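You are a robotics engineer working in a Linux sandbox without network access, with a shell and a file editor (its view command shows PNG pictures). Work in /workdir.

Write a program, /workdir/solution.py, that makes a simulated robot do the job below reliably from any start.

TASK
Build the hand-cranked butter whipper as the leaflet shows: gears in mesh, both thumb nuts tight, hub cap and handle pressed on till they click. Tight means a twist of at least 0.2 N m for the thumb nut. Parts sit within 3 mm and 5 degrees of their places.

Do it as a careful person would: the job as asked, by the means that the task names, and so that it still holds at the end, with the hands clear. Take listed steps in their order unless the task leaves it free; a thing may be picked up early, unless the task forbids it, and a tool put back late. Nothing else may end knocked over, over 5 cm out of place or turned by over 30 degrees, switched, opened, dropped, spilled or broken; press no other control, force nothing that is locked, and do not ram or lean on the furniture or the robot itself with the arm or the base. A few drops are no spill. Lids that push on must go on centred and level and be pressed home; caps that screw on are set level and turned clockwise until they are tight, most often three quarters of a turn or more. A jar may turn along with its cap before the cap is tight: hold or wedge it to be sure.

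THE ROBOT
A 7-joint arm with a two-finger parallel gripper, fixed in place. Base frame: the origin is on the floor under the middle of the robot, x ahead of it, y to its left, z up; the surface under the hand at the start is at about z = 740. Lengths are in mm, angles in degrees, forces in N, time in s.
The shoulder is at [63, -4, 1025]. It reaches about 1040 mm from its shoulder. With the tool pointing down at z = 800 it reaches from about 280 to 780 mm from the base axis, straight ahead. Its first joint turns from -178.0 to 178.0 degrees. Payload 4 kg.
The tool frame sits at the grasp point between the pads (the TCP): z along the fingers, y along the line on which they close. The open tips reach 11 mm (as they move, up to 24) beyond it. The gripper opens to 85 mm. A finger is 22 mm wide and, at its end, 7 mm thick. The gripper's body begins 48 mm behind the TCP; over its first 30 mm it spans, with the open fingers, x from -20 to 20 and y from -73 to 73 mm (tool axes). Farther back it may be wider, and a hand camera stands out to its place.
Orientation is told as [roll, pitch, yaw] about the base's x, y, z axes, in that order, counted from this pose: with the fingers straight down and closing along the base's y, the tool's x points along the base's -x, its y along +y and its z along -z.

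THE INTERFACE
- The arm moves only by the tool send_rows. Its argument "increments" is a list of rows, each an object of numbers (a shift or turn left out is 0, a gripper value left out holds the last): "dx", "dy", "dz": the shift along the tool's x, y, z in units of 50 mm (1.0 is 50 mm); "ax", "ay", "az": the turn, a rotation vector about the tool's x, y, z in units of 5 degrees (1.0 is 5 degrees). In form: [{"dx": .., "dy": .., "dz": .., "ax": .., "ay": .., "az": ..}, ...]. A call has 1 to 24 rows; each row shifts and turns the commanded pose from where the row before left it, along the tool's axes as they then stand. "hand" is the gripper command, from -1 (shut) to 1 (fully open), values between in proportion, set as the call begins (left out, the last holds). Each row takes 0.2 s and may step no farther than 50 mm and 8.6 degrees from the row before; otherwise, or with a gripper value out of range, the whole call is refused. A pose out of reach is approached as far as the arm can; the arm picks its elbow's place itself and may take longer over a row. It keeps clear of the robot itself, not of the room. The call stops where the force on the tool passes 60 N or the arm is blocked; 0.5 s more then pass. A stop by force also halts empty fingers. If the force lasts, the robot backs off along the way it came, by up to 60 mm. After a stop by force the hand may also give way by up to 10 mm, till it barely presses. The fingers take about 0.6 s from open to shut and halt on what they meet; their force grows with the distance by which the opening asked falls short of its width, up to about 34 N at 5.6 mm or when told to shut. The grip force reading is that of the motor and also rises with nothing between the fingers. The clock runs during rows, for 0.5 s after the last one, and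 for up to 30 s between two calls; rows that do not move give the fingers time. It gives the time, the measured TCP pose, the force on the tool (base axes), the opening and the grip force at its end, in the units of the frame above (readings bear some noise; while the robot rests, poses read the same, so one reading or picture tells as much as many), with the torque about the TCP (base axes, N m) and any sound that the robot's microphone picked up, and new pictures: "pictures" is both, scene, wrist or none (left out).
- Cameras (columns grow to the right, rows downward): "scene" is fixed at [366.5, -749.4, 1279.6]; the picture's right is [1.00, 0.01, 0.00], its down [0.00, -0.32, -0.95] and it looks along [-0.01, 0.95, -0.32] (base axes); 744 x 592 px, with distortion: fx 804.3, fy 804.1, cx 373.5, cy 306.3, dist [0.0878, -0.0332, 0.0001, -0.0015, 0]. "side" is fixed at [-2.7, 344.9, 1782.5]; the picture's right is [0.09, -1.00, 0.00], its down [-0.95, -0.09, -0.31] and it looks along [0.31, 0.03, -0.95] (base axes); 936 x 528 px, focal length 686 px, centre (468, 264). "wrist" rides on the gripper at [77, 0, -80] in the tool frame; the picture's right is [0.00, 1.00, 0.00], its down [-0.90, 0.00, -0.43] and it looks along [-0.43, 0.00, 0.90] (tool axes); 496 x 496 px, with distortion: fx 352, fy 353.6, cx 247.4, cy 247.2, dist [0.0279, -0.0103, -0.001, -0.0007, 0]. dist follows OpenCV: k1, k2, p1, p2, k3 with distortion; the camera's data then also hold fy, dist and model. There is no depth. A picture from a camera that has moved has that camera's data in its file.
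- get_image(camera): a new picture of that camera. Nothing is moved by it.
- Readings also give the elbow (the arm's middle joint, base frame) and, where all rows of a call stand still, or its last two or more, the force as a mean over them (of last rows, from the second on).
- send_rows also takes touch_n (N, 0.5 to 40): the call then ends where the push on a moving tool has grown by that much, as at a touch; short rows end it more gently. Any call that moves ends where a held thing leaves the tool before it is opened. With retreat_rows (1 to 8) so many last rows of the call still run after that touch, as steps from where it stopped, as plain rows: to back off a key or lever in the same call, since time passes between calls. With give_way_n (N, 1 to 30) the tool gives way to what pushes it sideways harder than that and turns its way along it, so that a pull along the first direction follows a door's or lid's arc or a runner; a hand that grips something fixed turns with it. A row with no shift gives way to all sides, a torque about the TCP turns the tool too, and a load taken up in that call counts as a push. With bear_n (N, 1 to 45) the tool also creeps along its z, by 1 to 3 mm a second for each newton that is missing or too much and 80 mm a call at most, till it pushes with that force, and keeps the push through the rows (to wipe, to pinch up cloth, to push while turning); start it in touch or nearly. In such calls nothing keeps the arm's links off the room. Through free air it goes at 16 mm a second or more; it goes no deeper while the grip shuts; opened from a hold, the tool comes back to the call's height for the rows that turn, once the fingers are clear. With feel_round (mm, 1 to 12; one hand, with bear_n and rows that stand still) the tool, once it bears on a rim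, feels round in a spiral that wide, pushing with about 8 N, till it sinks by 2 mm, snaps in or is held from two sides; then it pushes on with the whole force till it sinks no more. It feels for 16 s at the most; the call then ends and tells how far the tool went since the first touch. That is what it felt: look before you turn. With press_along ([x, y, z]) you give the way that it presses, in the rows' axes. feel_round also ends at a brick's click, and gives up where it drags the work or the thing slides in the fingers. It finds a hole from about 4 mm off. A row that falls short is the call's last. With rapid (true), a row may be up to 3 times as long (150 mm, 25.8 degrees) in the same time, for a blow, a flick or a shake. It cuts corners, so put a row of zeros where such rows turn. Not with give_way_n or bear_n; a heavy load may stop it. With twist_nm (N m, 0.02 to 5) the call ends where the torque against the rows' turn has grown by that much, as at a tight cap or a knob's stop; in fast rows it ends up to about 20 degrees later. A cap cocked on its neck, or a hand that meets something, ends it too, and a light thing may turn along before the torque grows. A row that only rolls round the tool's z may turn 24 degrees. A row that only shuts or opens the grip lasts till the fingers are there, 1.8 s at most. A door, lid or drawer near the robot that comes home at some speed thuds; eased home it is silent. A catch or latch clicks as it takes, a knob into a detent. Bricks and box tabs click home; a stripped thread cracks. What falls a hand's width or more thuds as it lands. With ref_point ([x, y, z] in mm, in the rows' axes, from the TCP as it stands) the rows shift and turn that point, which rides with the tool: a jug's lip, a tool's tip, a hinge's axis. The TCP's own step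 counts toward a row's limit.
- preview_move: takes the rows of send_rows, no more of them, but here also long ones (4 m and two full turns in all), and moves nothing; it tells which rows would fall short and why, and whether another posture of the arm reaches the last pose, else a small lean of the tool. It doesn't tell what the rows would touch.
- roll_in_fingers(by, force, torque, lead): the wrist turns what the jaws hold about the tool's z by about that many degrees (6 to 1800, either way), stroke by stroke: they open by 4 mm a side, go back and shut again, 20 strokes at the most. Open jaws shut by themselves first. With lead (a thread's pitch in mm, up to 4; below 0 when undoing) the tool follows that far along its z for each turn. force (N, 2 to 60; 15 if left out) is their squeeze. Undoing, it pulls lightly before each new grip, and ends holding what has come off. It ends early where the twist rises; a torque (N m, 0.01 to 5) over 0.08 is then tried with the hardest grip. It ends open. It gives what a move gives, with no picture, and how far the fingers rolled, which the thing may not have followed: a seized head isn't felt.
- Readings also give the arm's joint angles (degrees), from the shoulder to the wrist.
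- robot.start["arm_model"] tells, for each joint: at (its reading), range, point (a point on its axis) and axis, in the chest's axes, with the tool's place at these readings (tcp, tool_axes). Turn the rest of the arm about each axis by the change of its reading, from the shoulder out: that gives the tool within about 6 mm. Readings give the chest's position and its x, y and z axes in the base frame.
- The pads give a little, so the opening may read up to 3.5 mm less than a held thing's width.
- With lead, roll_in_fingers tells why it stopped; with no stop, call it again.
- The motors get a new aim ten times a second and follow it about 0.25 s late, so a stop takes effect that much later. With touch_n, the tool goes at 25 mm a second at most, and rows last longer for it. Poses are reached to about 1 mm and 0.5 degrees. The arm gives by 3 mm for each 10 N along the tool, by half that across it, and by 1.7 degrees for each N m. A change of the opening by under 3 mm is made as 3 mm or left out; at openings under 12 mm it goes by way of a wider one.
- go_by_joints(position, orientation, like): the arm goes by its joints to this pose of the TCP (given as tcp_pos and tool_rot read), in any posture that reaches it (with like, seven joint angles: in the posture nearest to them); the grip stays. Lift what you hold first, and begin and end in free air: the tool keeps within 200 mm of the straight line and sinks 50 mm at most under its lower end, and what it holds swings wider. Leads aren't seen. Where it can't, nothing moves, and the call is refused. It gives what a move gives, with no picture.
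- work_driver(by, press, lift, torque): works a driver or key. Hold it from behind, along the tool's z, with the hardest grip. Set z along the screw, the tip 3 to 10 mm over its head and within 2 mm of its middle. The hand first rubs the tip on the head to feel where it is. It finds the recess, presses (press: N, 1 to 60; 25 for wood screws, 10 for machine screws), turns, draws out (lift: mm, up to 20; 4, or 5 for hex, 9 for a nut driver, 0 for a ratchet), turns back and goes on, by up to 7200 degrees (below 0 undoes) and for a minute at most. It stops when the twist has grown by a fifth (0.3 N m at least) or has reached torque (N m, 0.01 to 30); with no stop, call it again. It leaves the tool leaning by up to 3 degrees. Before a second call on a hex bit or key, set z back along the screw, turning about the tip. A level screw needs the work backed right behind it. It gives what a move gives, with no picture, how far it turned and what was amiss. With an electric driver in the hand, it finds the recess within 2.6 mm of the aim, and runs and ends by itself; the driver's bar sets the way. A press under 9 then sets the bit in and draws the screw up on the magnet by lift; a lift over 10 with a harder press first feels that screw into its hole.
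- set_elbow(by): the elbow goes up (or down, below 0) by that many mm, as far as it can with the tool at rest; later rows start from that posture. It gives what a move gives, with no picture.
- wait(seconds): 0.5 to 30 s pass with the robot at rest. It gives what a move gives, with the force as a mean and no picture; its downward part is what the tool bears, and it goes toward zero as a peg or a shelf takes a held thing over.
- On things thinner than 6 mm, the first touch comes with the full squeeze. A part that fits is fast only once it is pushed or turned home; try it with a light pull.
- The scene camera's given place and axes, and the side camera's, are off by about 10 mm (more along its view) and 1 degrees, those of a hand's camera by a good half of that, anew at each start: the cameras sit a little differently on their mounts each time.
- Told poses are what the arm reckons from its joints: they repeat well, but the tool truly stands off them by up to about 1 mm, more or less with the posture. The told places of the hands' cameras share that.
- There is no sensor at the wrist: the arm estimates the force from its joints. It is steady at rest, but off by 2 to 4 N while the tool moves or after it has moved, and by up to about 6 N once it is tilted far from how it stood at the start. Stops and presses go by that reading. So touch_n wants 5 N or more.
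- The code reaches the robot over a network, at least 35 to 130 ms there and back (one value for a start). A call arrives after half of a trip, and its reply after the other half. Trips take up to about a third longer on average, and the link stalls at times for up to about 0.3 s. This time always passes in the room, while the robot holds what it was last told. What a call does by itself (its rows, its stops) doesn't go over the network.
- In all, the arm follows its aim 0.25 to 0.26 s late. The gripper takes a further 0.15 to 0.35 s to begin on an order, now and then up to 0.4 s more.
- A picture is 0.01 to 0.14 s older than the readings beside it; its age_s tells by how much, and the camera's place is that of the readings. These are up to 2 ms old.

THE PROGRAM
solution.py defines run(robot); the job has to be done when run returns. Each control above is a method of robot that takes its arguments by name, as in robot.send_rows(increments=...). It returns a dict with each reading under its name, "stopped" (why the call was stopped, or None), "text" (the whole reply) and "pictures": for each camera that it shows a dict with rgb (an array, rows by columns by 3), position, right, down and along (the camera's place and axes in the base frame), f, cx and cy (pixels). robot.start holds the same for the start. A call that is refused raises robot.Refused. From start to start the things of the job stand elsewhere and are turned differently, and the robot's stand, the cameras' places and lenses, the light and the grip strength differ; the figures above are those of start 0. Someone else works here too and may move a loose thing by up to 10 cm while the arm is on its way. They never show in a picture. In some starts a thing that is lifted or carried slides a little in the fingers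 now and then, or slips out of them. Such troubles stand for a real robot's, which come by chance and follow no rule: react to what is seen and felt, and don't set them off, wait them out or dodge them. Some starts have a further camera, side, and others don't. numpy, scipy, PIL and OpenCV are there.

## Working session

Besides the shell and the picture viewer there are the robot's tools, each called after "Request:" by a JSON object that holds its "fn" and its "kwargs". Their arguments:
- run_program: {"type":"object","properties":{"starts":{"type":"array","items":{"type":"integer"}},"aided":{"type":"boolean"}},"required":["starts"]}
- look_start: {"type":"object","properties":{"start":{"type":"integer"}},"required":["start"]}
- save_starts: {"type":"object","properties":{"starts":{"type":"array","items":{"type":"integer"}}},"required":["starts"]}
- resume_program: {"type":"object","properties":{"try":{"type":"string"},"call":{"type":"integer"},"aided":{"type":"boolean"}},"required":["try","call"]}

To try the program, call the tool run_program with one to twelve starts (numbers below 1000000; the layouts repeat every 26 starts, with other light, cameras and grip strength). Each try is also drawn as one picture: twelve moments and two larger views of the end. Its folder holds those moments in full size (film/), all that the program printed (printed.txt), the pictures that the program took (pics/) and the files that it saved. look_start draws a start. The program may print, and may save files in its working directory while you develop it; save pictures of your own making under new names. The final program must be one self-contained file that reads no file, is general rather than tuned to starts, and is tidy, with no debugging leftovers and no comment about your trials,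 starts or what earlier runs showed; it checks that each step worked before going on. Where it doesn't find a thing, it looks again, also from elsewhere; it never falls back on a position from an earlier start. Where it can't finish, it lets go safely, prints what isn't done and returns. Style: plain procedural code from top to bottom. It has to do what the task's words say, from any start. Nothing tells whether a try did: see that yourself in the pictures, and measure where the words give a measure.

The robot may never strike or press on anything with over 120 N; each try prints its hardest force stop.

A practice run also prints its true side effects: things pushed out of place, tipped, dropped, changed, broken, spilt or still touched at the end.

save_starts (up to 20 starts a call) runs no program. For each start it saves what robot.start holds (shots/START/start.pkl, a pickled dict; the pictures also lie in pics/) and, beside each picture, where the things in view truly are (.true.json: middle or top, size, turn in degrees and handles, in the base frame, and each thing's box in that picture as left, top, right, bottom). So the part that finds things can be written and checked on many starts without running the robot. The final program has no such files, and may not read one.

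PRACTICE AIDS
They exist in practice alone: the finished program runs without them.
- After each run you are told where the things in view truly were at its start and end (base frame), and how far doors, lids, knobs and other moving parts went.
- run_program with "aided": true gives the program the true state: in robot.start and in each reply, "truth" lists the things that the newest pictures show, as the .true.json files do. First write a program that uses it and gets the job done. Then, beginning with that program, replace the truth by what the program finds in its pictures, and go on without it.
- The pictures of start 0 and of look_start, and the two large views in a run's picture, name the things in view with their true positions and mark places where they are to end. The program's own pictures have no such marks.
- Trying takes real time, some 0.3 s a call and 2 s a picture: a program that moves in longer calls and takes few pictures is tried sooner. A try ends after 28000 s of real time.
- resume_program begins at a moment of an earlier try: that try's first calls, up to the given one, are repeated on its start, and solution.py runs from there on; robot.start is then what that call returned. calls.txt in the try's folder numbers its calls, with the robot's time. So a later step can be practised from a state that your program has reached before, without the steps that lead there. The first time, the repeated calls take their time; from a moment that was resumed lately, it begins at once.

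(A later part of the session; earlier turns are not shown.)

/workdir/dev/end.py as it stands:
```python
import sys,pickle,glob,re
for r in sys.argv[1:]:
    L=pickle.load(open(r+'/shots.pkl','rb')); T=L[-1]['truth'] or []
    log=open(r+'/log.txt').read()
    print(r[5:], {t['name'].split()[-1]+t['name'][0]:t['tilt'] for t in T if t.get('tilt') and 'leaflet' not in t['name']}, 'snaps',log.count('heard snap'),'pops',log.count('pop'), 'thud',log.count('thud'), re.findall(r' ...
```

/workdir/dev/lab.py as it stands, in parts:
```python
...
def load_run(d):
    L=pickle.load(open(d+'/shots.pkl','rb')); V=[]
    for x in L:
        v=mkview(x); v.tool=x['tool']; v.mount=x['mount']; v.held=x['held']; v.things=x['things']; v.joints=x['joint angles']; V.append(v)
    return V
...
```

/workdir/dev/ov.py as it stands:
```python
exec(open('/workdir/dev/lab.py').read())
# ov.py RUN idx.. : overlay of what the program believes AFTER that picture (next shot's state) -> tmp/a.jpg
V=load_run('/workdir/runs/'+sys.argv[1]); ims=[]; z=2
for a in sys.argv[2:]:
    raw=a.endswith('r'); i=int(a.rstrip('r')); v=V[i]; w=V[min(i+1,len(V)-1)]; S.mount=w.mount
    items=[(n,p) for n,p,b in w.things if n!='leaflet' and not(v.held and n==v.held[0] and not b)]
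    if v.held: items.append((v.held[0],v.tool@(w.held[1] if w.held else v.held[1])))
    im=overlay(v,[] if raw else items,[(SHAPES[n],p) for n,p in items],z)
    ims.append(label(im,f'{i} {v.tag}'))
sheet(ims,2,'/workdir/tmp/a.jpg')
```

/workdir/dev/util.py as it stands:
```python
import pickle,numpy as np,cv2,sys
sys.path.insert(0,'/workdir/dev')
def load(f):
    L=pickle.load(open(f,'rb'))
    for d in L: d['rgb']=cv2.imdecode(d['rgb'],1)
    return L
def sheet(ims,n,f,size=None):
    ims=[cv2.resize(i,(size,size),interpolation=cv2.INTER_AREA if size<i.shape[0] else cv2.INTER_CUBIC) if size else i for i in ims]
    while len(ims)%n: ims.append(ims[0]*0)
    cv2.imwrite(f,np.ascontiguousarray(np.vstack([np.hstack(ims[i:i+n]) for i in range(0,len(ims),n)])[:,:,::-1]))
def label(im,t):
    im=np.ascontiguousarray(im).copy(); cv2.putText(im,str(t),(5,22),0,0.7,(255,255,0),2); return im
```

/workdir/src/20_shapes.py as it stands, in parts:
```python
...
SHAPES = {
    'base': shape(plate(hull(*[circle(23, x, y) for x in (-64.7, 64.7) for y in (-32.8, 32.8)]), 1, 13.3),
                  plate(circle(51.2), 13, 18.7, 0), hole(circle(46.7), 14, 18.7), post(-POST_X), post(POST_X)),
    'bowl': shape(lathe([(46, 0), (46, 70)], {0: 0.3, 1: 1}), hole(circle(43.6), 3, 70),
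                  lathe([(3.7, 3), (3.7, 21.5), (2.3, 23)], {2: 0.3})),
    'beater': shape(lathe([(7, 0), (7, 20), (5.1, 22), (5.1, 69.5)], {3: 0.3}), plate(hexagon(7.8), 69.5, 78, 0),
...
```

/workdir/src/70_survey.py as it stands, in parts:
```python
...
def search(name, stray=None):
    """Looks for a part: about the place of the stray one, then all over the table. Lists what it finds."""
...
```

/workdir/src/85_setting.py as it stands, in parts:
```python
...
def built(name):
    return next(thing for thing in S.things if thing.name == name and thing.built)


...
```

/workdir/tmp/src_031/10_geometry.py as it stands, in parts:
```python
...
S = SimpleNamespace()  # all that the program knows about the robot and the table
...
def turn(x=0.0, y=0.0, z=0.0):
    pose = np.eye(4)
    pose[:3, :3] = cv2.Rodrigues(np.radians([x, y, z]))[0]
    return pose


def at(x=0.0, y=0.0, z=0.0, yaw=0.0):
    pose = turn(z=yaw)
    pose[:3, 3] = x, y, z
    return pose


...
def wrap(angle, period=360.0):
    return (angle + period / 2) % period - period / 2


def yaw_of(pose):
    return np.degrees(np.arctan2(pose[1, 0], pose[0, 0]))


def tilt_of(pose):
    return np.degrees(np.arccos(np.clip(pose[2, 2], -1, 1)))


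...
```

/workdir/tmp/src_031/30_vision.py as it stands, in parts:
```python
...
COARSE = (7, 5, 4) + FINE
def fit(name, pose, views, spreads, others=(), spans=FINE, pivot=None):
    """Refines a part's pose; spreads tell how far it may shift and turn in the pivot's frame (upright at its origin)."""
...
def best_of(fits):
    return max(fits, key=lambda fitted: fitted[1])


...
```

Request:
{"fn": "run_program", "kwargs": {"starts": [116,106,108,111,117,118,123,127], "aided": true}}

```text
start 116: the program ran to its end; ended at 893 s after 372 calls; force stops 0; side effects: none; picture: runs/032_start116/film.png
truly, at the start (base frame, mm): whipper base middle [500.0, 375.0, 807.0], turned -90.0 degrees; whipper bowl middle [358.0, 608.0, 775.0], turned -101.0 degrees; geared lid middle [541.0, 701.0, 772.0], turned 135.0 degrees; bridge bar middle [532.0, 143.0, 755.0], turned -5.0 degrees; wire beater middle [541.0, 534.0, 780.0], turned 105.0 degrees; brass pinion middle [583.0, 43.0, 745.0], turned 156.0 degrees; blue double gear middle [405.0, 511.0, 751.0], turned -180.0 degrees; red crank gear middle [612.0, 216.0, 767.0], turned 179.0 degrees; crank arm middle [369.0, 242.0, 753.0], turned -78.0 degrees; black spacer sleeve middle [370.0, 387.0, 753.0], turned 36.0 degrees; black spacer sleeve middle [622.0, 308.0, 753.0], turned -50.0 degrees; thumb nut middle [370.0, 152.0, 746.0], turned -17.0 degrees; thumb nut middle [732.0, 111.0, 746.0], turned -157.0 degrees; black hub cap middle [401.0, 102.0, 746.0], turned 68.0 degrees; wooden crank handle middle [370.0, 16.0, 753.0], turned 178.0 degrees
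truly, at the end (base frame, mm): whipper base middle [500.0, 375.0, 807.0], turned -90.0 degrees; whipper bowl middle [500.0, 375.0, 789.0], turned -101.0 degrees; geared lid middle [500.0, 375.0, 844.0], turned 90.0 degrees; bridge bar middle [500.0, 375.0, 859.0], turned 90.0 degrees; wire beater middle [501.0, 371.0, 800.0], turned 90.0 degrees; brass pinion middle [501.0, 375.0, 835.0], turned -90.0 degrees; blue double gear middle [465.0, 381.0, 842.0], turned 145.0 degrees; red crank gear middle [500.0, 399.0, 870.0], turned 150.0 degrees; crank arm middle [500.0, 424.0, 890.0], turned 91.0 degrees; black spacer sleeve middle [500.0, 443.0, 843.0], turned 65.0 degrees; black spacer sleeve middle [500.0, 307.0, 843.0], turned -34.0 degrees; thumb nut middle [500.0, 307.0, 868.0], turned -46.0 degrees; thumb nut middle [500.0, 443.0, 868.0], turned -95.0 degrees; black hub cap middle [500.0, 401.0, 896.0], turned 104.0 degrees; wooden crank handle middle [499.0, 452.0, 903.0], turned -176.0 degrees; whipper leaflet middle [779.0, 379.0, 873.0], turned -89.0 degrees
sleeve: it is no longer where it was
handle: it is no longer where it was
calls 372 pics 123 real 2359 clock 892.5

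start 106: the program ran to its end; ended at 801 s after 338 calls; force stops 0; side effects: none; picture: runs/032_start106/film.png
truly, at the start (base frame, mm): whipper base middle [408.0, 432.0, 807.0], turned -42.0 degrees; whipper bowl middle [245.0, 530.0, 775.0], turned -120.0 degrees; geared lid middle [207.0, 682.0, 772.0], turned 38.0 degrees; bridge bar middle [735.0, 300.0, 755.0], turned 62.0 degrees; wire beater middle [339.0, 628.0, 780.0], turned -92.0 degrees; brass pinion middle [629.0, 169.0, 745.0], turned -83.0 degrees; blue double gear middle [447.0, 570.0, 751.0], turned 86.0 degrees; red crank gear middle [496.0, 236.0, 767.0], turned 144.0 degrees; crank arm middle [263.0, 368.0, 753.0], turned -5.0 degrees; black spacer sleeve middle [694.0, 132.0, 753.0], turned 30.0 degrees; black spacer sleeve middle [474.0, 503.0, 753.0], turned 36.0 degrees; thumb nut middle [538.0, 122.0, 746.0], turned -140.0 degrees; thumb nut middle [584.0, 313.0, 746.0], turned -173.0 degrees; black hub cap middle [593.0, 212.0, 746.0], turned 160.0 degrees; wooden crank handle middle [374.0, 292.0, 753.0], turned 156.0 degrees; copper onion dome middle [647.0, 46.0, 780.0], turned -45.0 degrees
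truly, at the end (base frame, mm): whipper base middle [407.0, 432.0, 807.0], turned -42.0 degrees; whipper bowl middle [408.0, 433.0, 789.0], turned -107.0 degrees; geared lid middle [407.0, 433.0, 844.0], turned -42.0 degrees; bridge bar middle [408.0, 432.0, 859.0], turned -42.0 degrees; wire beater middle [406.0, 437.0, 800.0], turned -60.0 degrees; brass pinion middle [408.0, 433.0, 835.0], turned -127.0 degrees; blue double gear middle [435.0, 456.0, 842.0], turned 58.0 degrees; red crank gear middle [424.0, 417.0, 870.0], turned -104.0 degrees; crank arm middle [442.0, 400.0, 891.0], turned -44.0 degrees; black spacer sleeve middle [357.0, 478.0, 843.0], turned 106.0 degrees; black spacer sleeve middle [458.0, 387.0, 843.0], turned 95.0 degrees; thumb nut middle [458.0, 386.0, 868.0], turned -170.0 degrees; thumb nut middle [357.0, 478.0, 868.0], turned -174.0 degrees; black hub cap middle [425.0, 417.0, 897.0], turned -171.0 degrees; wooden crank handle middle [461.0, 381.0, 903.0], turned -151.0 degrees; whipper leaflet middle [602.0, 638.0, 873.0], turned -45.0 degrees
calls 338 pics 96 real 1846 clock 800.6

start 108: the program ran to its end; ended at 912 s after 366 calls; force stops 0; side effects: none; picture: runs/032_start108/film.png
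truly, at the start (base frame, mm): whipper base middle [336.0, 609.0, 807.0], turned 118.0 degrees; whipper bowl middle [131.0, 633.0, 775.0], turned -45.0 degrees; geared lid middle [40.0, 749.0, 760.0], turned 16.0 degrees; bridge bar middle [594.0, 396.0, 755.0], turned 45.0 degrees; wire beater middle [284.0, 804.0, 780.0], turned -60.0 degrees; brass pinion middle [354.0, 297.0, 745.0], turned 39.0 degrees; blue double gear middle [308.0, 456.0, 751.0], turned -132.0 degrees; red crank gear middle [586.0, 517.0, 767.0], turned 29.0 degrees; crank arm middle [190.0, 706.0, 753.0], turned 5.0 degrees; black spacer sleeve middle [178.0, 563.0, 753.0], turned 32.0 degrees; black spacer sleeve middle [523.0, 609.0, 753.0], turned 4.0 degrees; thumb nut middle [482.0, 501.0, 746.0], turned 33.0 degrees; thumb nut middle [482.0, 152.0, 746.0], turned -70.0 degrees; black hub cap middle [404.0, 340.0, 746.0], turned -156.0 degrees; wooden crank handle middle [524.0, 461.0, 753.0], turned -153.0 degrees; copper onion dome middle [576.0, 187.0, 780.0], turned -45.0 degrees
truly, at the end (base frame, mm): whipper base middle [336.0, 609.0, 807.0], turned 118.0 degrees; whipper bowl middle [337.0, 610.0, 789.0], turned -43.0 degrees; geared lid middle [336.0, 610.0, 844.0], turned -62.0 degrees; bridge bar middle [336.0, 610.0, 859.0], turned -63.0 degrees; wire beater middle [337.0, 615.0, 800.0], turned -91.0 degrees; brass pinion middle [337.0, 610.0, 835.0], turned 149.0 degrees; blue double gear middle [370.0, 622.0, 842.0], turned -146.0 degrees; red crank gear middle [347.0, 588.0, 870.0], turned 57.0 degrees; crank arm middle [359.0, 567.0, 890.0], turned -62.0 degrees; black spacer sleeve middle [305.0, 670.0, 843.0], turned 31.0 degrees; black spacer sleeve middle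 [367.0, 549.0, 843.0], turned 65.0 degrees; thumb nut middle [367.0, 549.0, 868.0], turned 20.0 degrees; thumb nut middle [304.0, 669.0, 868.0], turned -31.0 degrees; black hub cap middle [348.0, 587.0, 896.0], turned -125.0 degrees; wooden crank handle middle [372.0, 542.0, 903.0], turned -65.0 degrees; whipper leaflet middle [532.0, 779.0, 873.0], turned -45.0 degrees
calls 366 pics 126 real 2083 clock 911.8

start 111: the program ran to its end; ended at 802 s after 332 calls; force stops 0; side effects: none; picture: runs/032_start111/film.png
truly, at the start (base frame, mm): whipper base middle [277.0, 501.0, 807.0], turned -97.0 degrees; whipper bowl middle [118.0, 594.0, 775.0], turned 121.0 degrees; geared lid middle [47.0, 752.0, 772.0], turned 45.0 degrees; bridge bar middle [586.0, 383.0, 755.0], turned 47.0 degrees; wire beater middle [217.0, 717.0, 780.0], turned 178.0 degrees; brass pinion middle [311.0, 660.0, 745.0], turned 122.0 degrees; blue double gear middle [410.0, 406.0, 751.0], turned -111.0 degrees; red crank gear middle [332.0, 336.0, 767.0], turned -100.0 degrees; crank arm middle [10.0, 521.0, 753.0], turned -76.0 degrees; black spacer sleeve middle [353.0, 244.0, 753.0], turned -43.0 degrees; black spacer sleeve middle [353.0, 636.0, 753.0], turned 117.0 degrees; thumb nut middle [671.0, 355.0, 746.0], turned 86.0 degrees; thumb nut middle [448.0, 182.0, 746.0], turned -30.0 degrees; black hub cap middle [444.0, 287.0, 746.0], turned 13.0 degrees; wooden crank handle middle [472.0, 478.0, 753.0], turned 19.0 degrees; lid rest middle [35.0, 721.0, 746.0], turned -70.0 degrees
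truly, at the end (base frame, mm): whipper base middle [278.0, 501.0, 807.0], turned -97.0 degrees; whipper bowl middle [279.0, 501.0, 789.0], turned 106.0 degrees; geared lid middle [278.0, 501.0, 844.0], turned 83.0 degrees; bridge bar middle [278.0, 501.0, 859.0], turned 83.0 degrees; wire beater middle [283.0, 501.0, 800.0], turned 180.0 degrees; brass pinion middle [278.0, 502.0, 835.0], turned 179.0 degrees; blue double gear middle [243.0, 511.0, 842.0], turned -146.0 degrees; red crank gear middle [281.0, 525.0, 870.0], turned -34.0 degrees; crank arm middle [283.0, 549.0, 891.0], turned 85.0 degrees; black spacer sleeve middle [269.0, 434.0, 843.0], turned 1.0 degrees; black spacer sleeve middle [287.0, 569.0, 843.0], turned 116.0 degrees; thumb nut middle [286.0, 569.0, 868.0], turned 108.0 degrees; thumb nut middle [269.0, 434.0, 868.0], turned -22.0 degrees; black hub cap middle [281.0, 526.0, 896.0], turned 58.0 degrees; wooden crank handle middle [286.0, 577.0, 904.0], turned 160.0 degrees; whipper leaflet middle [459.0, 723.0, 873.0], turned -45.0 degrees
beater: it is no longer where it was
calls 332 pics 100 real 1858 clock 802.3

start 117: the program ran to its end; ended at 822 s after 350 calls; force stops 0; side effects: none; picture: runs/032_start117/film.png
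truly, at the start (base frame, mm): whipper base middle [336.0, 442.0, 807.0], turned -45.0 degrees; whipper bowl middle [150.0, 454.0, 775.0], turned 143.0 degrees; geared lid middle [181.0, 721.0, 772.0], turned -30.0 degrees; bridge bar middle [560.0, 250.0, 755.0], turned 54.0 degrees; wire beater middle [291.0, 606.0, 780.0], turned -56.0 degrees; brass pinion middle [361.0, 285.0, 745.0], turned -73.0 degrees; blue double gear middle [495.0, 459.0, 751.0], turned -88.0 degrees; red crank gear middle [635.0, 183.0, 767.0], turned -39.0 degrees; crank arm middle [101.0, 604.0, 753.0], turned 158.0 degrees; black spacer sleeve middle [265.0, 382.0, 753.0], turned -166.0 degrees; black spacer sleeve middle [315.0, 224.0, 753.0], turned -85.0 degrees; thumb nut middle [383.0, 533.0, 746.0], turned 91.0 degrees; thumb nut middle [564.0, 368.0, 746.0], turned -150.0 degrees; black hub cap middle [738.0, 336.0, 746.0], turned -113.0 degrees; wooden crank handle middle [452.0, 345.0, 753.0], turned -151.0 degrees; bar rest middle [560.0, 250.0, 746.0], turned -36.0 degrees
truly, at the end (base frame, mm): whipper base middle [336.0, 442.0, 807.0], turned -45.0 degrees; whipper bowl middle [335.0, 442.0, 789.0], turned 158.0 degrees; geared lid middle [336.0, 442.0, 844.0], turned -45.0 degrees; bridge bar middle [336.0, 441.0, 859.0], turned -45.0 degrees; wire beater middle [333.0, 446.0, 800.0], turned -60.0 degrees; brass pinion middle [335.0, 442.0, 835.0], turned -121.0 degrees; blue double gear middle [365.0, 463.0, 842.0], turned -87.0 degrees; red crank gear middle [353.0, 425.0, 870.0], turned 17.0 degrees; crank arm middle [370.0, 408.0, 890.0], turned -44.0 degrees; black spacer sleeve middle [384.0, 393.0, 843.0], turned 89.0 degrees; black spacer sleeve middle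 [288.0, 489.0, 843.0], turned -69.0 degrees; thumb nut middle [384.0, 394.0, 868.0], turned 90.0 degrees; thumb nut middle [288.0, 490.0, 868.0], turned -145.0 degrees; black hub cap middle [353.0, 424.0, 896.0], turned -82.0 degrees; wooden crank handle middle [390.0, 389.0, 903.0], turned -43.0 degrees; whipper leaflet middle [503.0, 665.0, 873.0], turned -44.0 degrees
nut: it is no longer where it was
calls 350 pics 100 real 1972 clock 821.8

start 118: the program ran to its end; ended at 879 s after 367 calls; force stops 0; side effects: none; picture: runs/032_start118/film.png
truly, at the start (base frame, mm): whipper base middle [443.0, 553.0, 807.0], turned 74.0 degrees; whipper bowl middle [269.0, 644.0, 775.0], turned 44.0 degrees; geared lid middle [127.0, 704.0, 772.0], turned 52.0 degrees; bridge bar middle [639.0, 366.0, 755.0], turned 49.0 degrees; wire beater middle [323.0, 749.0, 780.0], turned -49.0 degrees; brass pinion middle [489.0, 185.0, 745.0], turned 101.0 degrees; blue double gear middle [480.0, 310.0, 751.0], turned -13.0 degrees; red crank gear middle [396.0, 277.0, 767.0], turned -132.0 degrees; crank arm middle [258.0, 455.0, 753.0], turned -6.0 degrees; black spacer sleeve middle [378.0, 429.0, 753.0], turned 174.0 degrees; black spacer sleeve middle [482.0, 403.0, 753.0], turned -59.0 degrees; thumb nut middle [616.0, 265.0, 746.0], turned -47.0 degrees; thumb nut middle [545.0, 269.0, 746.0], turned 8.0 degrees; black hub cap middle [620.0, 476.0, 746.0], turned -134.0 degrees; wooden crank handle middle [567.0, 209.0, 753.0], turned 42.0 degrees; copper onion dome middle [612.0, 152.0, 780.0], turned -45.0 degrees
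truly, at the end (base frame, mm): whipper base middle [443.0, 554.0, 807.0], turned 74.0 degrees; whipper bowl middle [443.0, 555.0, 789.0], turned 31.0 degrees; geared lid middle [443.0, 553.0, 844.0], turned -105.0 degrees; bridge bar middle [442.0, 553.0, 859.0], turned -105.0 degrees; wire beater middle [441.0, 558.0, 800.0], turned -59.0 degrees; brass pinion middle [443.0, 553.0, 835.0], turned -180.0 degrees; blue double gear middle [476.0, 539.0, 842.0], turned -26.0 degrees; red crank gear middle [437.0, 530.0, 870.0], turned -107.0 degrees; crank arm middle [430.0, 507.0, 890.0], turned -107.0 degrees; black spacer sleeve middle [424.0, 489.0, 843.0], turned -125.0 degrees; black spacer sleeve middle [461.0, 620.0, 843.0], turned -44.0 degrees; thumb nut middle [424.0, 488.0, 868.0], turned -36.0 degrees; thumb nut middle [461.0, 619.0, 868.0], turned 18.0 degrees; black hub cap middle [436.0, 529.0, 896.0], turned -119.0 degrees; wooden crank handle middle [422.0, 480.0, 903.0], turned -60.0 degrees; whipper leaflet middle [574.0, 738.0, 873.0], turned -43.0 degrees
calls 367 pics 95 real 2349 clock 878.9

start 123: the program ran to its end; ended at 982 s after 454 calls; force stops 0; side effects: none; picture: runs/032_start123/film.png
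truly, at the start (base frame, mm): whipper base middle [293.0, 472.0, 807.0], turned -48.0 degrees; whipper bowl middle [53.0, 511.0, 775.0], turned -131.0 degrees; geared lid middle [46.0, 690.0, 771.0], turned -132.0 degrees; bridge bar middle [538.0, 267.0, 755.0], turned 39.0 degrees; wire beater middle [161.0, 611.0, 780.0], turned 17.0 degrees; brass pinion middle [374.0, 172.0, 745.0], turned 32.0 degrees; blue double gear middle [424.0, 307.0, 751.0], turned -35.0 degrees; red crank gear middle [608.0, 226.0, 767.0], turned 41.0 degrees; crank arm middle [220.0, 335.0, 753.0], turned -77.0 degrees; black spacer sleeve middle [489.0, 355.0, 753.0], turned 40.0 degrees; black spacer sleeve middle [307.0, 335.0, 753.0], turned 48.0 degrees; thumb nut middle [381.0, 366.0, 746.0], turned 65.0 degrees; thumb nut middle [541.0, 373.0, 746.0], turned -155.0 degrees; black hub cap middle [480.0, 406.0, 746.0], turned 140.0 degrees; wooden crank handle middle [410.0, 535.0, 753.0], turned 24.0 degrees; lid rest middle [91.0, 701.0, 746.0], turned -43.0 degrees
truly, at the end (base frame, mm): whipper base middle [293.0, 472.0, 807.0], turned -48.0 degrees; whipper bowl middle [293.0, 473.0, 789.0], turned -146.0 degrees; geared lid middle [293.0, 472.0, 844.0], turned 132.0 degrees; bridge bar middle [294.0, 472.0, 859.0], turned 132.0 degrees; wire beater middle [289.0, 473.0, 800.0], turned -15.0 degrees; brass pinion middle [294.0, 472.0, 835.0], turned 172.0 degrees; blue double gear middle [264.0, 452.0, 842.0], turned -30.0 degrees; red crank gear middle [277.0, 490.0, 870.0], turned 68.0 degrees; crank arm middle [261.0, 509.0, 891.0], turned 131.0 degrees; black spacer sleeve middle [339.0, 422.0, 843.0], turned 56.0 degrees; black spacer sleeve middle [248.0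, 523.0, 843.0], turned 138.0 degrees; thumb nut middle [339.0, 422.0, 868.0], turned 20.0 degrees; thumb nut middle [247.0, 522.0, 868.0], turned -138.0 degrees; black hub cap middle [276.0, 491.0, 896.0], turned 156.0 degrees; wooden crank handle middle [243.0, 530.0, 903.0], turned 152.0 degrees; whipper leaflet middle [431.0, 716.0, 873.0], turned -43.0 degrees
handle: it does not go on
handle: it does not go on
calls 454 pics 117 real 2545 clock 982.3

start 127: the program ran to its end; ended at 781 s after 324 calls; force stops 0; side effects: none; picture: runs/032_start127/film.png
truly, at the start (base frame, mm): whipper base middle [366.0, 459.0, 807.0], turned 38.0 degrees; whipper bowl middle [158.0, 495.0, 775.0], turned -54.0 degrees; geared lid middle [151.0, 688.0, 772.0], turned 55.0 degrees; bridge bar middle [690.0, 413.0, 755.0], turned 78.0 degrees; wire beater middle [315.0, 634.0, 780.0], turned -51.0 degrees; brass pinion middle [487.0, 175.0, 745.0], turned -117.0 degrees; blue double gear middle [230.0, 382.0, 751.0], turned -159.0 degrees; red crank gear middle [482.0, 350.0, 767.0], turned 3.0 degrees; crank arm middle [417.0, 298.0, 753.0], turned -28.0 degrees; black spacer sleeve middle [527.0, 116.0, 753.0], turned -32.0 degrees; black spacer sleeve middle [564.0, 145.0, 753.0], turned -71.0 degrees; thumb nut middle [713.0, 244.0, 746.0], turned -94.0 degrees; thumb nut middle [631.0, 209.0, 746.0], turned -53.0 degrees; black hub cap middle [576.0, 249.0, 746.0], turned 147.0 degrees; wooden crank handle middle [413.0, 597.0, 753.0], turned -103.0 degrees; copper onion dome middle [612.0, 81.0, 780.0], turned -45.0 degrees
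truly, at the end (base frame, mm): whipper base middle [365.0, 458.0, 807.0], turned 39.0 degrees; whipper bowl middle [366.0, 459.0, 789.0], turned -85.0 degrees; geared lid middle [365.0, 458.0, 844.0], turned 39.0 degrees; bridge bar middle [366.0, 459.0, 859.0], turned 39.0 degrees; wire beater middle [363.0, 463.0, 800.0], turned -60.0 degrees; brass pinion middle [365.0, 458.0, 835.0], turned -60.0 degrees; blue double gear middle [347.0, 489.0, 842.0], turned -127.0 degrees; red crank gear middle [383.0, 473.0, 870.0], turned 39.0 degrees; crank arm middle [402.0, 488.0, 891.0], turned 39.0 degrees; black spacer sleeve middle [312.0, 416.0, 843.0], turned -2.0 degrees; black spacer sleeve middle [418.0, 501.0, 843.0], turned -26.0 degrees; thumb nut middle [418.0, 501.0, 868.0], turned -66.0 degrees; thumb nut middle [312.0, 416.0, 868.0], turned -41.0 degrees; black hub cap middle [383.0, 473.0, 897.0], turned 177.0 degrees; wooden crank handle middle [423.0, 505.0, 903.0], turned -80.0 degrees; whipper leaflet middle [527.0, 686.0, 873.0], turned -45.0 degrees
calls 324 pics 95 real 1831 clock 780.6
```

```bash
cd /workdir
python dev/end.py runs/032*; sed -n '/STEP 13 /,$p' runs/032_start123/log.txt | cut -c1-160 | head -90
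```

```text
032_start106 {'gearr': 1, 'armc': 5, 'capb': 1, 'handlew': 5} snaps 2 pops 0 thud 0 [('2', '2295', '-0.'), ('2', '2223', '0.8')] lowered>0 6
032_start108 {'gearr': 3, 'armc': 4, 'capb': 3, 'handlew': 4} snaps 2 pops 0 thud 0 [('2', '2274', '0.2'), ('2', '2227', '1.3')] lowered>0 1
032_start111 {'gearr': 2, 'armc': 4, 'capb': 2, 'handlew': 4} snaps 2 pops 0 thud 0 [('2', '2237', '-0.2'), ('2', '2245', '0.1')] lowered>0 0
032_start116 {'gearr': 3, 'armc': 5, 'capb': 3, 'handlew': 5} snaps 2 pops 0 thud 0 [('2', '2234', '0.1'), ('2', '2303', '0.1')] lowered>0 2
032_start117 {'gearr': 3, 'armc': 5, 'capb': 3, 'handlew': 5} snaps 2 pops 0 thud 0 [('2', '2382', '0.9'), ('2', '2333', '0.')] lowered>0 0
032_start118 {'gearr': 3, 'armc': 5, 'capb': 3, 'handlew': 5} snaps 2 pops 0 thud 0 [('2', '2396', '-0.6'), ('2', '2231', '-0.3')] lowered>0 0
032_start123 {'beaterw': 1, 'gearr': 2, 'armc': 4, 'capb': 2, 'handlew': 4} snaps 2 pops 0 thud 0 [('2', '2242', '0.2'), ('2', '2308', '0.5')] lowered>0 39
032_start127 {'armc': 5, 'handlew': 5} snaps 2 pops 0 thud 0 [('2', '2244', '-0.'), ('2', '2231', '0.7')] lowered>0 0
323 ==== STEP 13 handle clock 737.7
323 handle plan 61.47 [418.9 533.9 819.4] lean 20.41 rolls 162.45 104.51
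325   confirm handle 88 0.5 [-0.4 -0.1  0. ] 0.62
328   around 89 left -0.2 0.44 [-0.7 -0.1  0. ] [ 0.4 -0.   0.5]
330   grip 90 0.46 [0.6 0.4 0. ] [ 0.  -0.2  0.2] gap 25.2
332   grip 91 0.56 [0.1 0.  0. ] [ 0. -0.  0.] gap 25.2
332   whipper 0.48 [ 0. -0.] 0.01 free 0.54 [ 1.2 -0.4] 0.08
332   off [ 0.3 -0.9 29. ] [-0.1  0.1 -0.1]
333   lowered 0 left 13.0 [-0.1 -0.1] [-1.2, -1.2, -5.2]
334   grip 92 0.6 [0. 0. 0.] [ 0. -0.  0.] gap 25.2
334   whipper 0.5 [ 0. -0.] 0.01 free 0.56 [ 1.3 -0.2] -0.08
334   off [ 0.5 -0.1 19.6] [ 0.1 -0.3  0.2]
335   lowered 1 left 13.2 [-0.2  0.2] [-0.2, -0.8, -1.9]
337   lowered 2 left 13.0 [-0.4  0.1] [0.0, 0.5, -3.9]
339   lowered 3 left 13.1 [ 0.3 -0.2] [-1.0, -0.2, -4.8]
341   lowered 4 left 13.2 [-0.8  0.1] [-0.1, 0.2, -5.6]
342   grip 93 0.62 [-0.  0. -0.] [ 0.  -0.1  0. ] gap 25.2
342   whipper 0.53 [0. 0.] -0.0 free 0.56 [ 0.8 -0.1] -0.1
342   off [ 0.7 -0.4 19.3] [-0.1 -0.2  0.1]
343   lowered 5 left 13.36 [-0.2 -0.4] [0.0, 1.0, -4.5]
345   lowered 6 left 13.16 [-0.5 -0.3] [0.6, 1.6, -3.1]
347   lowered 7 left 13.26 [-0.5 -0.1] [1.0, -1.2, -3.2]
349   lowered 8 left 13.06 [-0.2  0.1] [-1.9, -0.2, -4.0]
350   grip 94 0.6 [-0.  0. -0.] [ 0.  -0.1  0. ] gap 25.2
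350   whipper 0.51 [0. 0.] 0.01 free 0.57 [ 1.3 -0.1] -0.04
350   off [-0.   0.2 19.2] [-0.1  0.  -0. ]
351   lowered 9 left 13.43 [-0.8  0.2] [-1.6, -0.7, -4.4]
353   lowered 10 left 13.13 [0.1 0. ] [0.1, 0.3, -5.1]
355   lowered 11 left 13.23 [-0.7 -0.1] [-0.7, -0.8, -4.4]
357   lowered 12 left 13.33 [-0.8  0.1] [0.3, -0.8, -3.3]
357 TROUBLE handle it does not go on
359   slid? 0.46 0.52 [-0.   0.1 -0. ] [ 0.  -3.5  0.6]
359   grip 95 0.46 [0.1 0.  0. ] [0.  0.  0.1] gap 25.2
364   whipper 96 0.61 [0.3 0.  0. ] -0.1
364 handle plan 61.49 [417.8 533.9 819.4] lean 20.41 rolls 162.68 104.55
366   confirm handle 97 0.47 [-0.4  0.2  0. ] 0.3
369   around 98 left -0.33 0.4 [-0.2  0.   0. ] [ 0.9 -0.3 -0.1]
371   grip 99 0.49 [0.6 0.3 0. ] [ 0.  0. -0.] gap 25.2
373   grip 100 0.53 [-0.   0.1 -0. ] [ 0. -0. -0.] gap 25.2
373   whipper 0.53 [0. 0.] -0.01 free 0.53 [0.2 0.2] -0.06
373   off [ 0.5 -0.7 28.6] [-0.  -0.1 -0. ]
374   lowered 0 left 13.41 [ 0.1 -0.6] [-0.3, -0.8, -4.4]
375   grip 101 0.61 [-0.1  0.  -0. ] [ 0.  -0.1  0. ] gap 25.2
375   whipper 0.51 [ 0. -0.] 0.01 free 0.57 [ 1.1 -0.3] 0.04
375   off [ 0.8 -0.6 19.5] [-0.  -0.2 -0. ]
376   lowered 1 left 13.22 [ 0.1 -0.6] [0.4, -1.0, -4.2]
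378   lowered 2 left 13.42 [-0.  -0.5] [0.0, -0.2, -3.8]
380   lowered 3 left 13.22 [ 0.6 -0.5] [-0.1, -1.2, -5.4]
382   lowered 4 left 13.32 [-0.3  0.3] [-0.3, -1.1, -4.5]
383   grip 102 0.61 [ 0.  0. -0.] [ 0. -0.  0.] gap 25.2
383   whipper 0.5 [ 0. -0.] -0.0 free 0.56 [ 1.1 -0.4] 0.03
383   off [ 1.3 -0.4 19.3] [ 0.2 -0.2 -0.1]
384   lowered 5 left 13.12 [-0.3 -0.4] [-2.6, -0.4, -3.4]
386   lowered 6 left 13.12 [-0.2 -0.1] [-0.4, 0.6, -5.2]
388   lowered 7 left 13.22 [-0.5 -0. ] [-1.6, -1.0, -4.4]
390   lowered 8 left 13.22 [-0.2 -0.5] [-0.8, -0.5, -3.4]
391   grip 103 0.64 [ 0. -0. -0.] [-0. -0. -0.] gap 25.2
391   whipper 0.49 [0. 0.] 0.0 free 0.56 [ 1.2 -0.2] 0.04
391   off [ 1.1 -0.3 19.1] [-0.1 -0.1 -0.2]
392   lowered 9 left 13.32 [-0.1  0. ] [0.1, -0.8, -3.8]
394   lowered 10 left 13.12 [0.3 0.1] [0.6, 0.4, -3.7]
396   lowered 11 left 13.42 [0.  0.3] [-1.6, -2.0, -4.6]
398   lowered 12 left 13.32 [-0.3 -0.4] [-1.5, -3.0, -4.9]
398 TROUBLE handle it does not go on
400   slid? 0.48 0.51 [-0.2  0.   0.3] [ 0.  -4.   0.4]
400   grip 104 0.48 [ 0.1 -0.   0. ] [-0.   0.   0.2] gap 25.2
405   whipper 105 0.61 [-0.2  0.   0. ] 0.01
405 handle plan 61.45 [417.3 534.1 819.4] lean 20.41 rolls 162.58 104.55
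407   confirm handle 106 0.46 [-1.9  2.6 -0. ] -0.75
410   around 107 left -0.2 0.41 [-0.5 -0.5 -0. ] [0.2 0.4 0.1]
412   grip 108 0.43 [-0.2  0.2 -0. ] [ 0.  -0.4  0.9] gap 26.0
414   grip 109 0.56 [ 0.1  0.  -0. ] [ 0. -0. -0.] gap 26.0
414   whipper 0.51 [ 0. -0.] 0.01 free 0.53 [ 0.8 -0.3] 0.0
414   off [ 0.4 -0.4 27.9] [ 0.  -0.3 -0.1]
415   lowered 0 left 13.21 [-0.2  0. ] [0.4, 0.1, -2.6]
416   grip 110 0.6 [ 0.  0. -0.] [ 0.  -0.1 -0. ] gap 26.0
416   whipper 0.5 [ 0. -0.] -0.0 free 0.55 [ 1.1 -0.4] -0.03
416   off [ 0.5 -0.1 19.5] [ 0.1 -0.3 -0.1]
417   lowered 1 left 13.3 [-0.2  0.5] [0.2, 0.5, -5.3]
419   lowered 2 left 13.1 [-0.5 -0.2] [-0.3, 0.6, -4.7]
421   lowered 3 left 13.1 [-0.7  0.2] [-1.4, -2.2, -4.6]
423   lowered 4 left 13.3 [-0.4 -0.3] [-0.2, 1.9, -3.6]
424   grip 111 0.61 [ 0.  0. -0.] [ 0.  -0.1  0. ] gap 26.0
424   whipper 0.51 [0. 0.] -0.0 free 0.54 [ 0.9 -0.2] -0.04
424   off [ 0.  -0.7 19.4] [-0.1 -0.1 -0.1]
425   lowered 5 left 13.3 [-0.2 -0.1] [-0.4, 2.4, -2.4]
427   lowered 6 left 13.2 [-0.8 -0.2] [-1.5, 0.6, -4.1]
429   lowered 7 left 13.3 [-1.1 -0.3] [-1.1, 1.3, -4.3]
431   lowered 8 left 13.2 [-0.8  0.2] [-1.4, 0.6, -4.5]
432   grip 112 0.6 [ 0.  0. -0.] [ 0. -0.  0.] gap 26.0
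```

View /workdir/runs/032_start123/film.png

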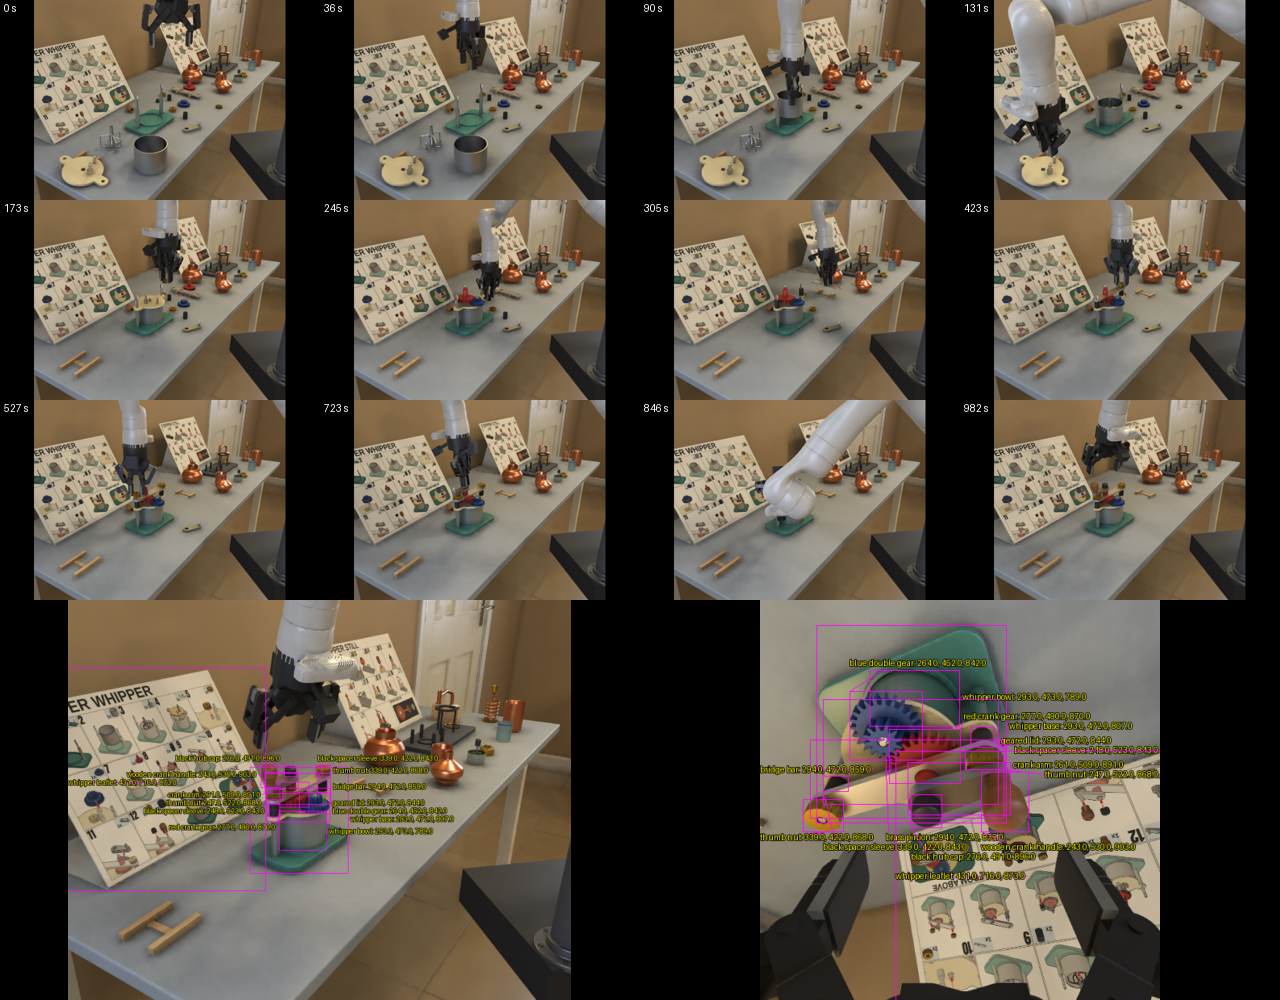

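```bash
cd /workdir && cat > tmp/h1.py <<'EOF'
exec(open('/workdir/dev/lab.py').read())
for r in sys.argv[1:]:
    L=pickle.load(open(r+'/shots.pkl','rb')); print(r)
    for i,d in enumerate(L[:-1]):
        if d['held'] and d['held'][0]=='handle' and d['tool'][2,3]>880:
            T={t['name']:t for t in d['truth']}; w=L[i+1]
            if 'crank arm' not in T or 'wooden crank handle' not in T: continue
            c=[p for n,p,b in w['things'] if n=='crank'][0]; h=d['tool']@(w['held'] or d['held'])[1]
            ct=np.array(T['crank arm']['centre']); ht=np.array(T['wooden crank handle']['centre']); b=[p for n,p,b in w['things'] if n=='base'][0]
            print(i,'lean %.0f'%(180-tilt_of(d['tool'])),'toolz',d['tool'][:2,2],'handle true-believed',ht-(h@at(z=17.5))[:3,3],'tilt',T['wooden crank handle']['tilt'],'crank',ct-(c@at(22.75,0,13))[:3,3],T['crank arm']['yaw'],round(yaw_of(c),1),'base',np.array(T['whipper base']['centre'])[:2]-b[:2,3])
EOF
python tmp/h1.py runs/032_start{123,106,116,108,111,117,118,127} | cut -c1-210 | awk '/^runs/{n=0} {n++; if(n<=4) print}'; grep -h "lowered [1-9]" -B0 runs/032_start{106,116,108}/log.txt | cut -c1-100; for s in 106 116 108; do grep "STEP\|lowered [1-9]" runs/032_start$s/log.txt | grep -B1 "lowered 1 " | grep STEP; done; python dev/ov.py 032_start123 91 92 90 87
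```

```text
runs/032_start123
91 lean 75 toolz [ 0.96 -0.02] handle true-believed [-1.   -0.95  0.02] tilt 0 crank [1.34 1.99 0.39] 127.0 133.7 base [-1.46 -1.12]
92 lean 75 toolz [ 0.97 -0.01] handle true-believed [-0.16 -0.62  0.39] tilt 0 crank [1.31 2.01 0.39] 127.0 133.8 base [-1.5  -1.11]
93 lean 75 toolz [ 0.97 -0.01] handle true-believed [-0.47 -0.38  0.7 ] tilt 0 crank [1.28 2.01 0.39] 127.0 133.8 base [-1.53 -1.11]
runs/032_start106
92 lean 44 toolz [0.51 0.48] handle true-believed [ 0.28 -0.14  2.9 ] tilt 0 crank [0.55 0.46 0.39] -44.0 -43.8 base [-0.25 -0.47]
runs/032_start116
119 lean 54 toolz [ 0.7  -0.42] handle true-believed [-0.66 -0.55  0.15] tilt 1 crank [-0.62  2.09  0.39] 90.0 90.3 base [-0.32  0.16]
runs/032_start108
121 lean 55 toolz [-0.57  0.59] handle true-believed [ 1.73 -1.83  0.09] tilt 0 crank [ 1.13 -2.96  0.39] -62.0 -62.5 base [-0.24 -0.46]
122 lean 55 toolz [-0.56  0.59] handle true-believed [ 1.69 -1.92 -0.63] tilt 1 crank [ 1.21 -1.95  0.39] -63.0 -62.5 base [-0.17 -0.46]
runs/032_start111
95 lean 77 toolz [ 0.97 -0.02] handle true-believed [-0.47 -0.78 -0.13] tilt 2 crank [-0.95 -0.97  0.39] 86.0 85.8 base [-1.13 -1.33]
runs/032_start117
95 lean 55 toolz [-0.42  0.7 ] handle true-believed [ 0.06  0.08 -0.46] tilt 0 crank [ 2.1  -1.16  0.39] -43.0 -42.9 base [1.3  0.37]
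runs/032_start118
90 lean 60 toolz [-0.24  0.84] handle true-believed [-0.1   1.42  2.58] tilt 1 crank [-0.48  0.89  0.39] -107.0 -107.3 base [0.65 2.47]
runs/032_start127
90 lean 74 toolz [-0.47  0.84] handle true-believed [ 1.14 -0.22 -0.19] tilt 1 crank [0.29 0.83 0.39] 39.0 39.3 base [-0.63  0.15]
108   lowered 1 left 42.25 [0.9 0.3] [-0.9, -0.1, 1.2]
110   lowered 2 left -0.35 [0.1 0.3] [-0.2, -0.4, 2.9]
--
214   lowered 1 left 4.4 [0.9 0.5] [-0.4, -0.3, 1.4]
216   lowered 2 left 3.1 [-0.2  0.7] [0.8, -0.5, 0.7]
218   lowered 3 left 4.7 [ 1. -0.] [0.0, -0.5, 0.7]
220   lowered 4 left -0.3 [0.7 0.2] [0.2, 0.6, 1.3]
--
130   lowered 1 left 6.58 [-0.4 -0. ] [0.6, -2.6, 0.7]
132   lowered 2 left -0.72 [0.  0.2] [0.2, -3.5, 5.4]
--
354   lowered 1 left 1.48 [ 0.1 -0.4] [1.5, -1.2, 3.1]
98 ==== STEP 7 sleeve clock 271.5
204 ==== STEP 10 nut clock 513.9
113 ==== STEP 7 sleeve clock 293.3
343 ==== STEP 13 handle clock 858.7
```

View /workdir/tmp/a.jpg

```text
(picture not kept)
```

```bash
cd /workdir && cat > tmp/c1.py <<'EOF'
exec(open('/workdir/dev/lab.py').read())
import re
for r in sys.argv[1:]:
    V=load_run(r); k=int(re.search(r'SIDE (\d+)',open(r+'/log.txt').read())[1]); S.mount=V[-1].mount
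    out=[]
    for i,v in enumerate(V[:-1]):
        T={t['name']:t for t in v.truth or []}; w=V[i+1]
        c=[p for n,p,b in w.things if n=='crank' and b]
        if c and 'crank arm' in T and not v.held and 'bridge bar' in T and v.tool[2,3]>950: out.append(f"{wrap(T['crank arm']['yaw']-T['bridge bar']['yaw']):.0f}/{wrap(yaw_of(c[0])-T['crank arm']['yaw']):.0f}")
    W=V[k:]; th={n:p for n,p,b in V[-1].things}; oth=lambda n:[(SHAPES[m],p) for m,p,b in V[-1].things if m!=n and m!='leaflet']
    res=[]
    for views in [[w] for w in W]+[W]*(len(W)>1):
        bar,sb=fit('bar',th['bar'],views,[1,1,1,1,1,1],oth('bar'),COARSE)
        cr,sc=best_of(fit('crank',th['crank']@turn(y=t,z=a),views,[1,1,1,.5,2,3],oth('crank'),COARSE) for t in (0,1) for a in (-4,0,4))
        rel=inv(bar)@cr
        res.append(f'pitch {np.degrees(np.arcsin(-rel[2,0])):.2f} abs {np.degrees(np.arcsin(-cr[2,0])):.2f} z {rel[2,3]+116:.1f} ({sc:.2f})')
    print(r[-3:],'off/err',' '.join(out),'| truth',[t['tilt'] for t in V[-1].truth if t['name']=='crank arm'],'|',' | '.join(res),flush=True)
EOF
python tmp/c1.py runs/032_*; sed -n '/STEP 11 /,/STEP 13 /p' runs/032_start123/log.txt | cut -c1-150
```

```text
106 off/err 0/0 -1/-0 -2/0 -2/-0 -2/-1 | truth [5] | pitch 4.25 abs 4.45 z 139.1 (0.84)
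108 off/err 0/0 0/1 1/-1 0/1 1/-0 | truth [4] | pitch 4.03 abs 4.32 z 139.4 (0.75)
111 off/err 1/-0 2/0 3/-1 2/0 2/-0 2/-0 | truth [4] | pitch 4.60 abs 4.62 z 139.7 (0.74) | pitch 3.64 abs 3.50 z 139.2 (0.80) | pitch 4.24 abs 4.41 z 139.5 (0.76)
116 off/err 0/-0 0/-0 0/0 0/0 0/0 0/0 0/0 1/0 1/1 | truth [5] | pitch 4.91 abs 4.69 z 139.3 (0.77)
117 off/err 1/-0 1/1 2/0 2/-1 1/1 1/1 | truth [5] | pitch 4.22 abs 4.21 z 139.4 (0.90) | pitch 4.48 abs 4.42 z 139.4 (0.82) | pitch 4.57 abs 4.63 z 139.5 (0.84)
118 off/err -1/-0 -2/0 -2/-0 -2/0 -2/0 -2/0 | truth [5] | pitch 4.36 abs 4.27 z 139.3 (0.81) | pitch 4.56 abs 4.38 z 139.4 (0.72) | pitch 4.68 abs 4.49 z 139.5 (0.76)
123 off/err -3/3 -4/6 -5/7 -5/7 -4/6 -2/3 -1/0 -1/0 | truth [4] | pitch 4.15 abs 4.25 z 139.4 (0.78) | pitch 4.78 abs 4.75 z 139.3 (0.71) | pitch 4.40 abs 4.46 z 139.4 (0.73)
127 off/err 0/0 0/0 0/0 0/-0 0/-0 0/-0 | truth [5] | pitch 4.31 abs 4.13 z 139.3 (0.90) | pitch 3.72 abs 3.53 z 139.5 (0.81) | pitch 4.49 abs 4.49 z 139.4 (0.85)
288 ==== STEP 11 crank clock 666.0
288 crank plan 14.49 [215.2 357.6 812.1] lean 8.0 rolls 28.46 -109.53
289   confirm crank 77 0.87 [-0.2  0.9  0.4] -0.13
292   around 78 left -0.59 0.79 [ 0.   0.1 -0. ] [ 1.3 -0.3 -0.3]
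294   grip 79 0.72 [ 0.3  0.4 -0. ] [-0.  -0.1 -1.3] gap 27.9
296   grip 80 0.72 [ 0.1  0.  -0. ] [0. 0. 0.] gap 27.9
296   whipper 0.55 [ 0.  -0.2] 0.0 free 0.63 [ 0.2 -0.6] -0.13
296   off [ 0.7  1.5 31.9] [0.1 0.3 0.2]
297   lowered 0 left 8.59 [-0.2 -0.2] [-1.6, -1.3, 0.4]
299   lowered 1 left 10.69 [1.2 0.8] [0.6, 1.1, 2.1]
301   lowered 2 left 0.89 [-0.4  0. ] [0.8, 0.0, 1.4]
305   whipper 81 0.54 [-0.   0.3  0. ] -0.09
305   seated 0.65 [-0.2  1.   1.3] -3.31
305 ==== STEP 12 cap clock 701.8
305 cap plan 15.93 [479.5 406.4 812.3] lean 8.0 rolls 0.8 -5.34
306   confirm cap 82 0.74 [ 0.   0.  -0.2] -180.0
309   around 83 left -0.84 0.72 [-0.  -0.  -0.1] [ 0.4  0.5 -0.2]
311   slid? 0.62 0.62 [ 1.3  0.3 -0.3] [ 0.2 -3.1  0. ]
311   grip 84 0.62 [1.  0.3 0.1] [ 0.  -0.6  0. ] gap 19.9
312   grip 85 0.66 [-0.  0.  0.] [ 0. -0. -0.] gap 19.9
312   whipper 0.53 [-0.1 -0.1] 0.02 free 0.56 [-0.4 -0.2] 0.17
312   off [ 0.9  0.4 20.6] [-0.1  0.1  0.1]
313   lowered 0 left -1.12 [0.  0.3] [0.4, -1.4, 3.2]
316   whipper 86 0.61 [-0.1 -0.   0. ] 0.07
316   seated 0.69 [-0.3  0.4 -0.5] 0.0
319   press [ 0.5  0.5 -0.5] [0.3, -0.7, 5.2]
320    heard snap
320   press [ 0.5  0.2 -1.6] [0.2, 0.1, 10.8]
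323   whipper 87 0.59 [-0.  0.  0.] -0.02
323   seated 0.47 [-0.  -2.2  0.4] 0.0
323 ==== STEP 13 handle clock 737.7
```

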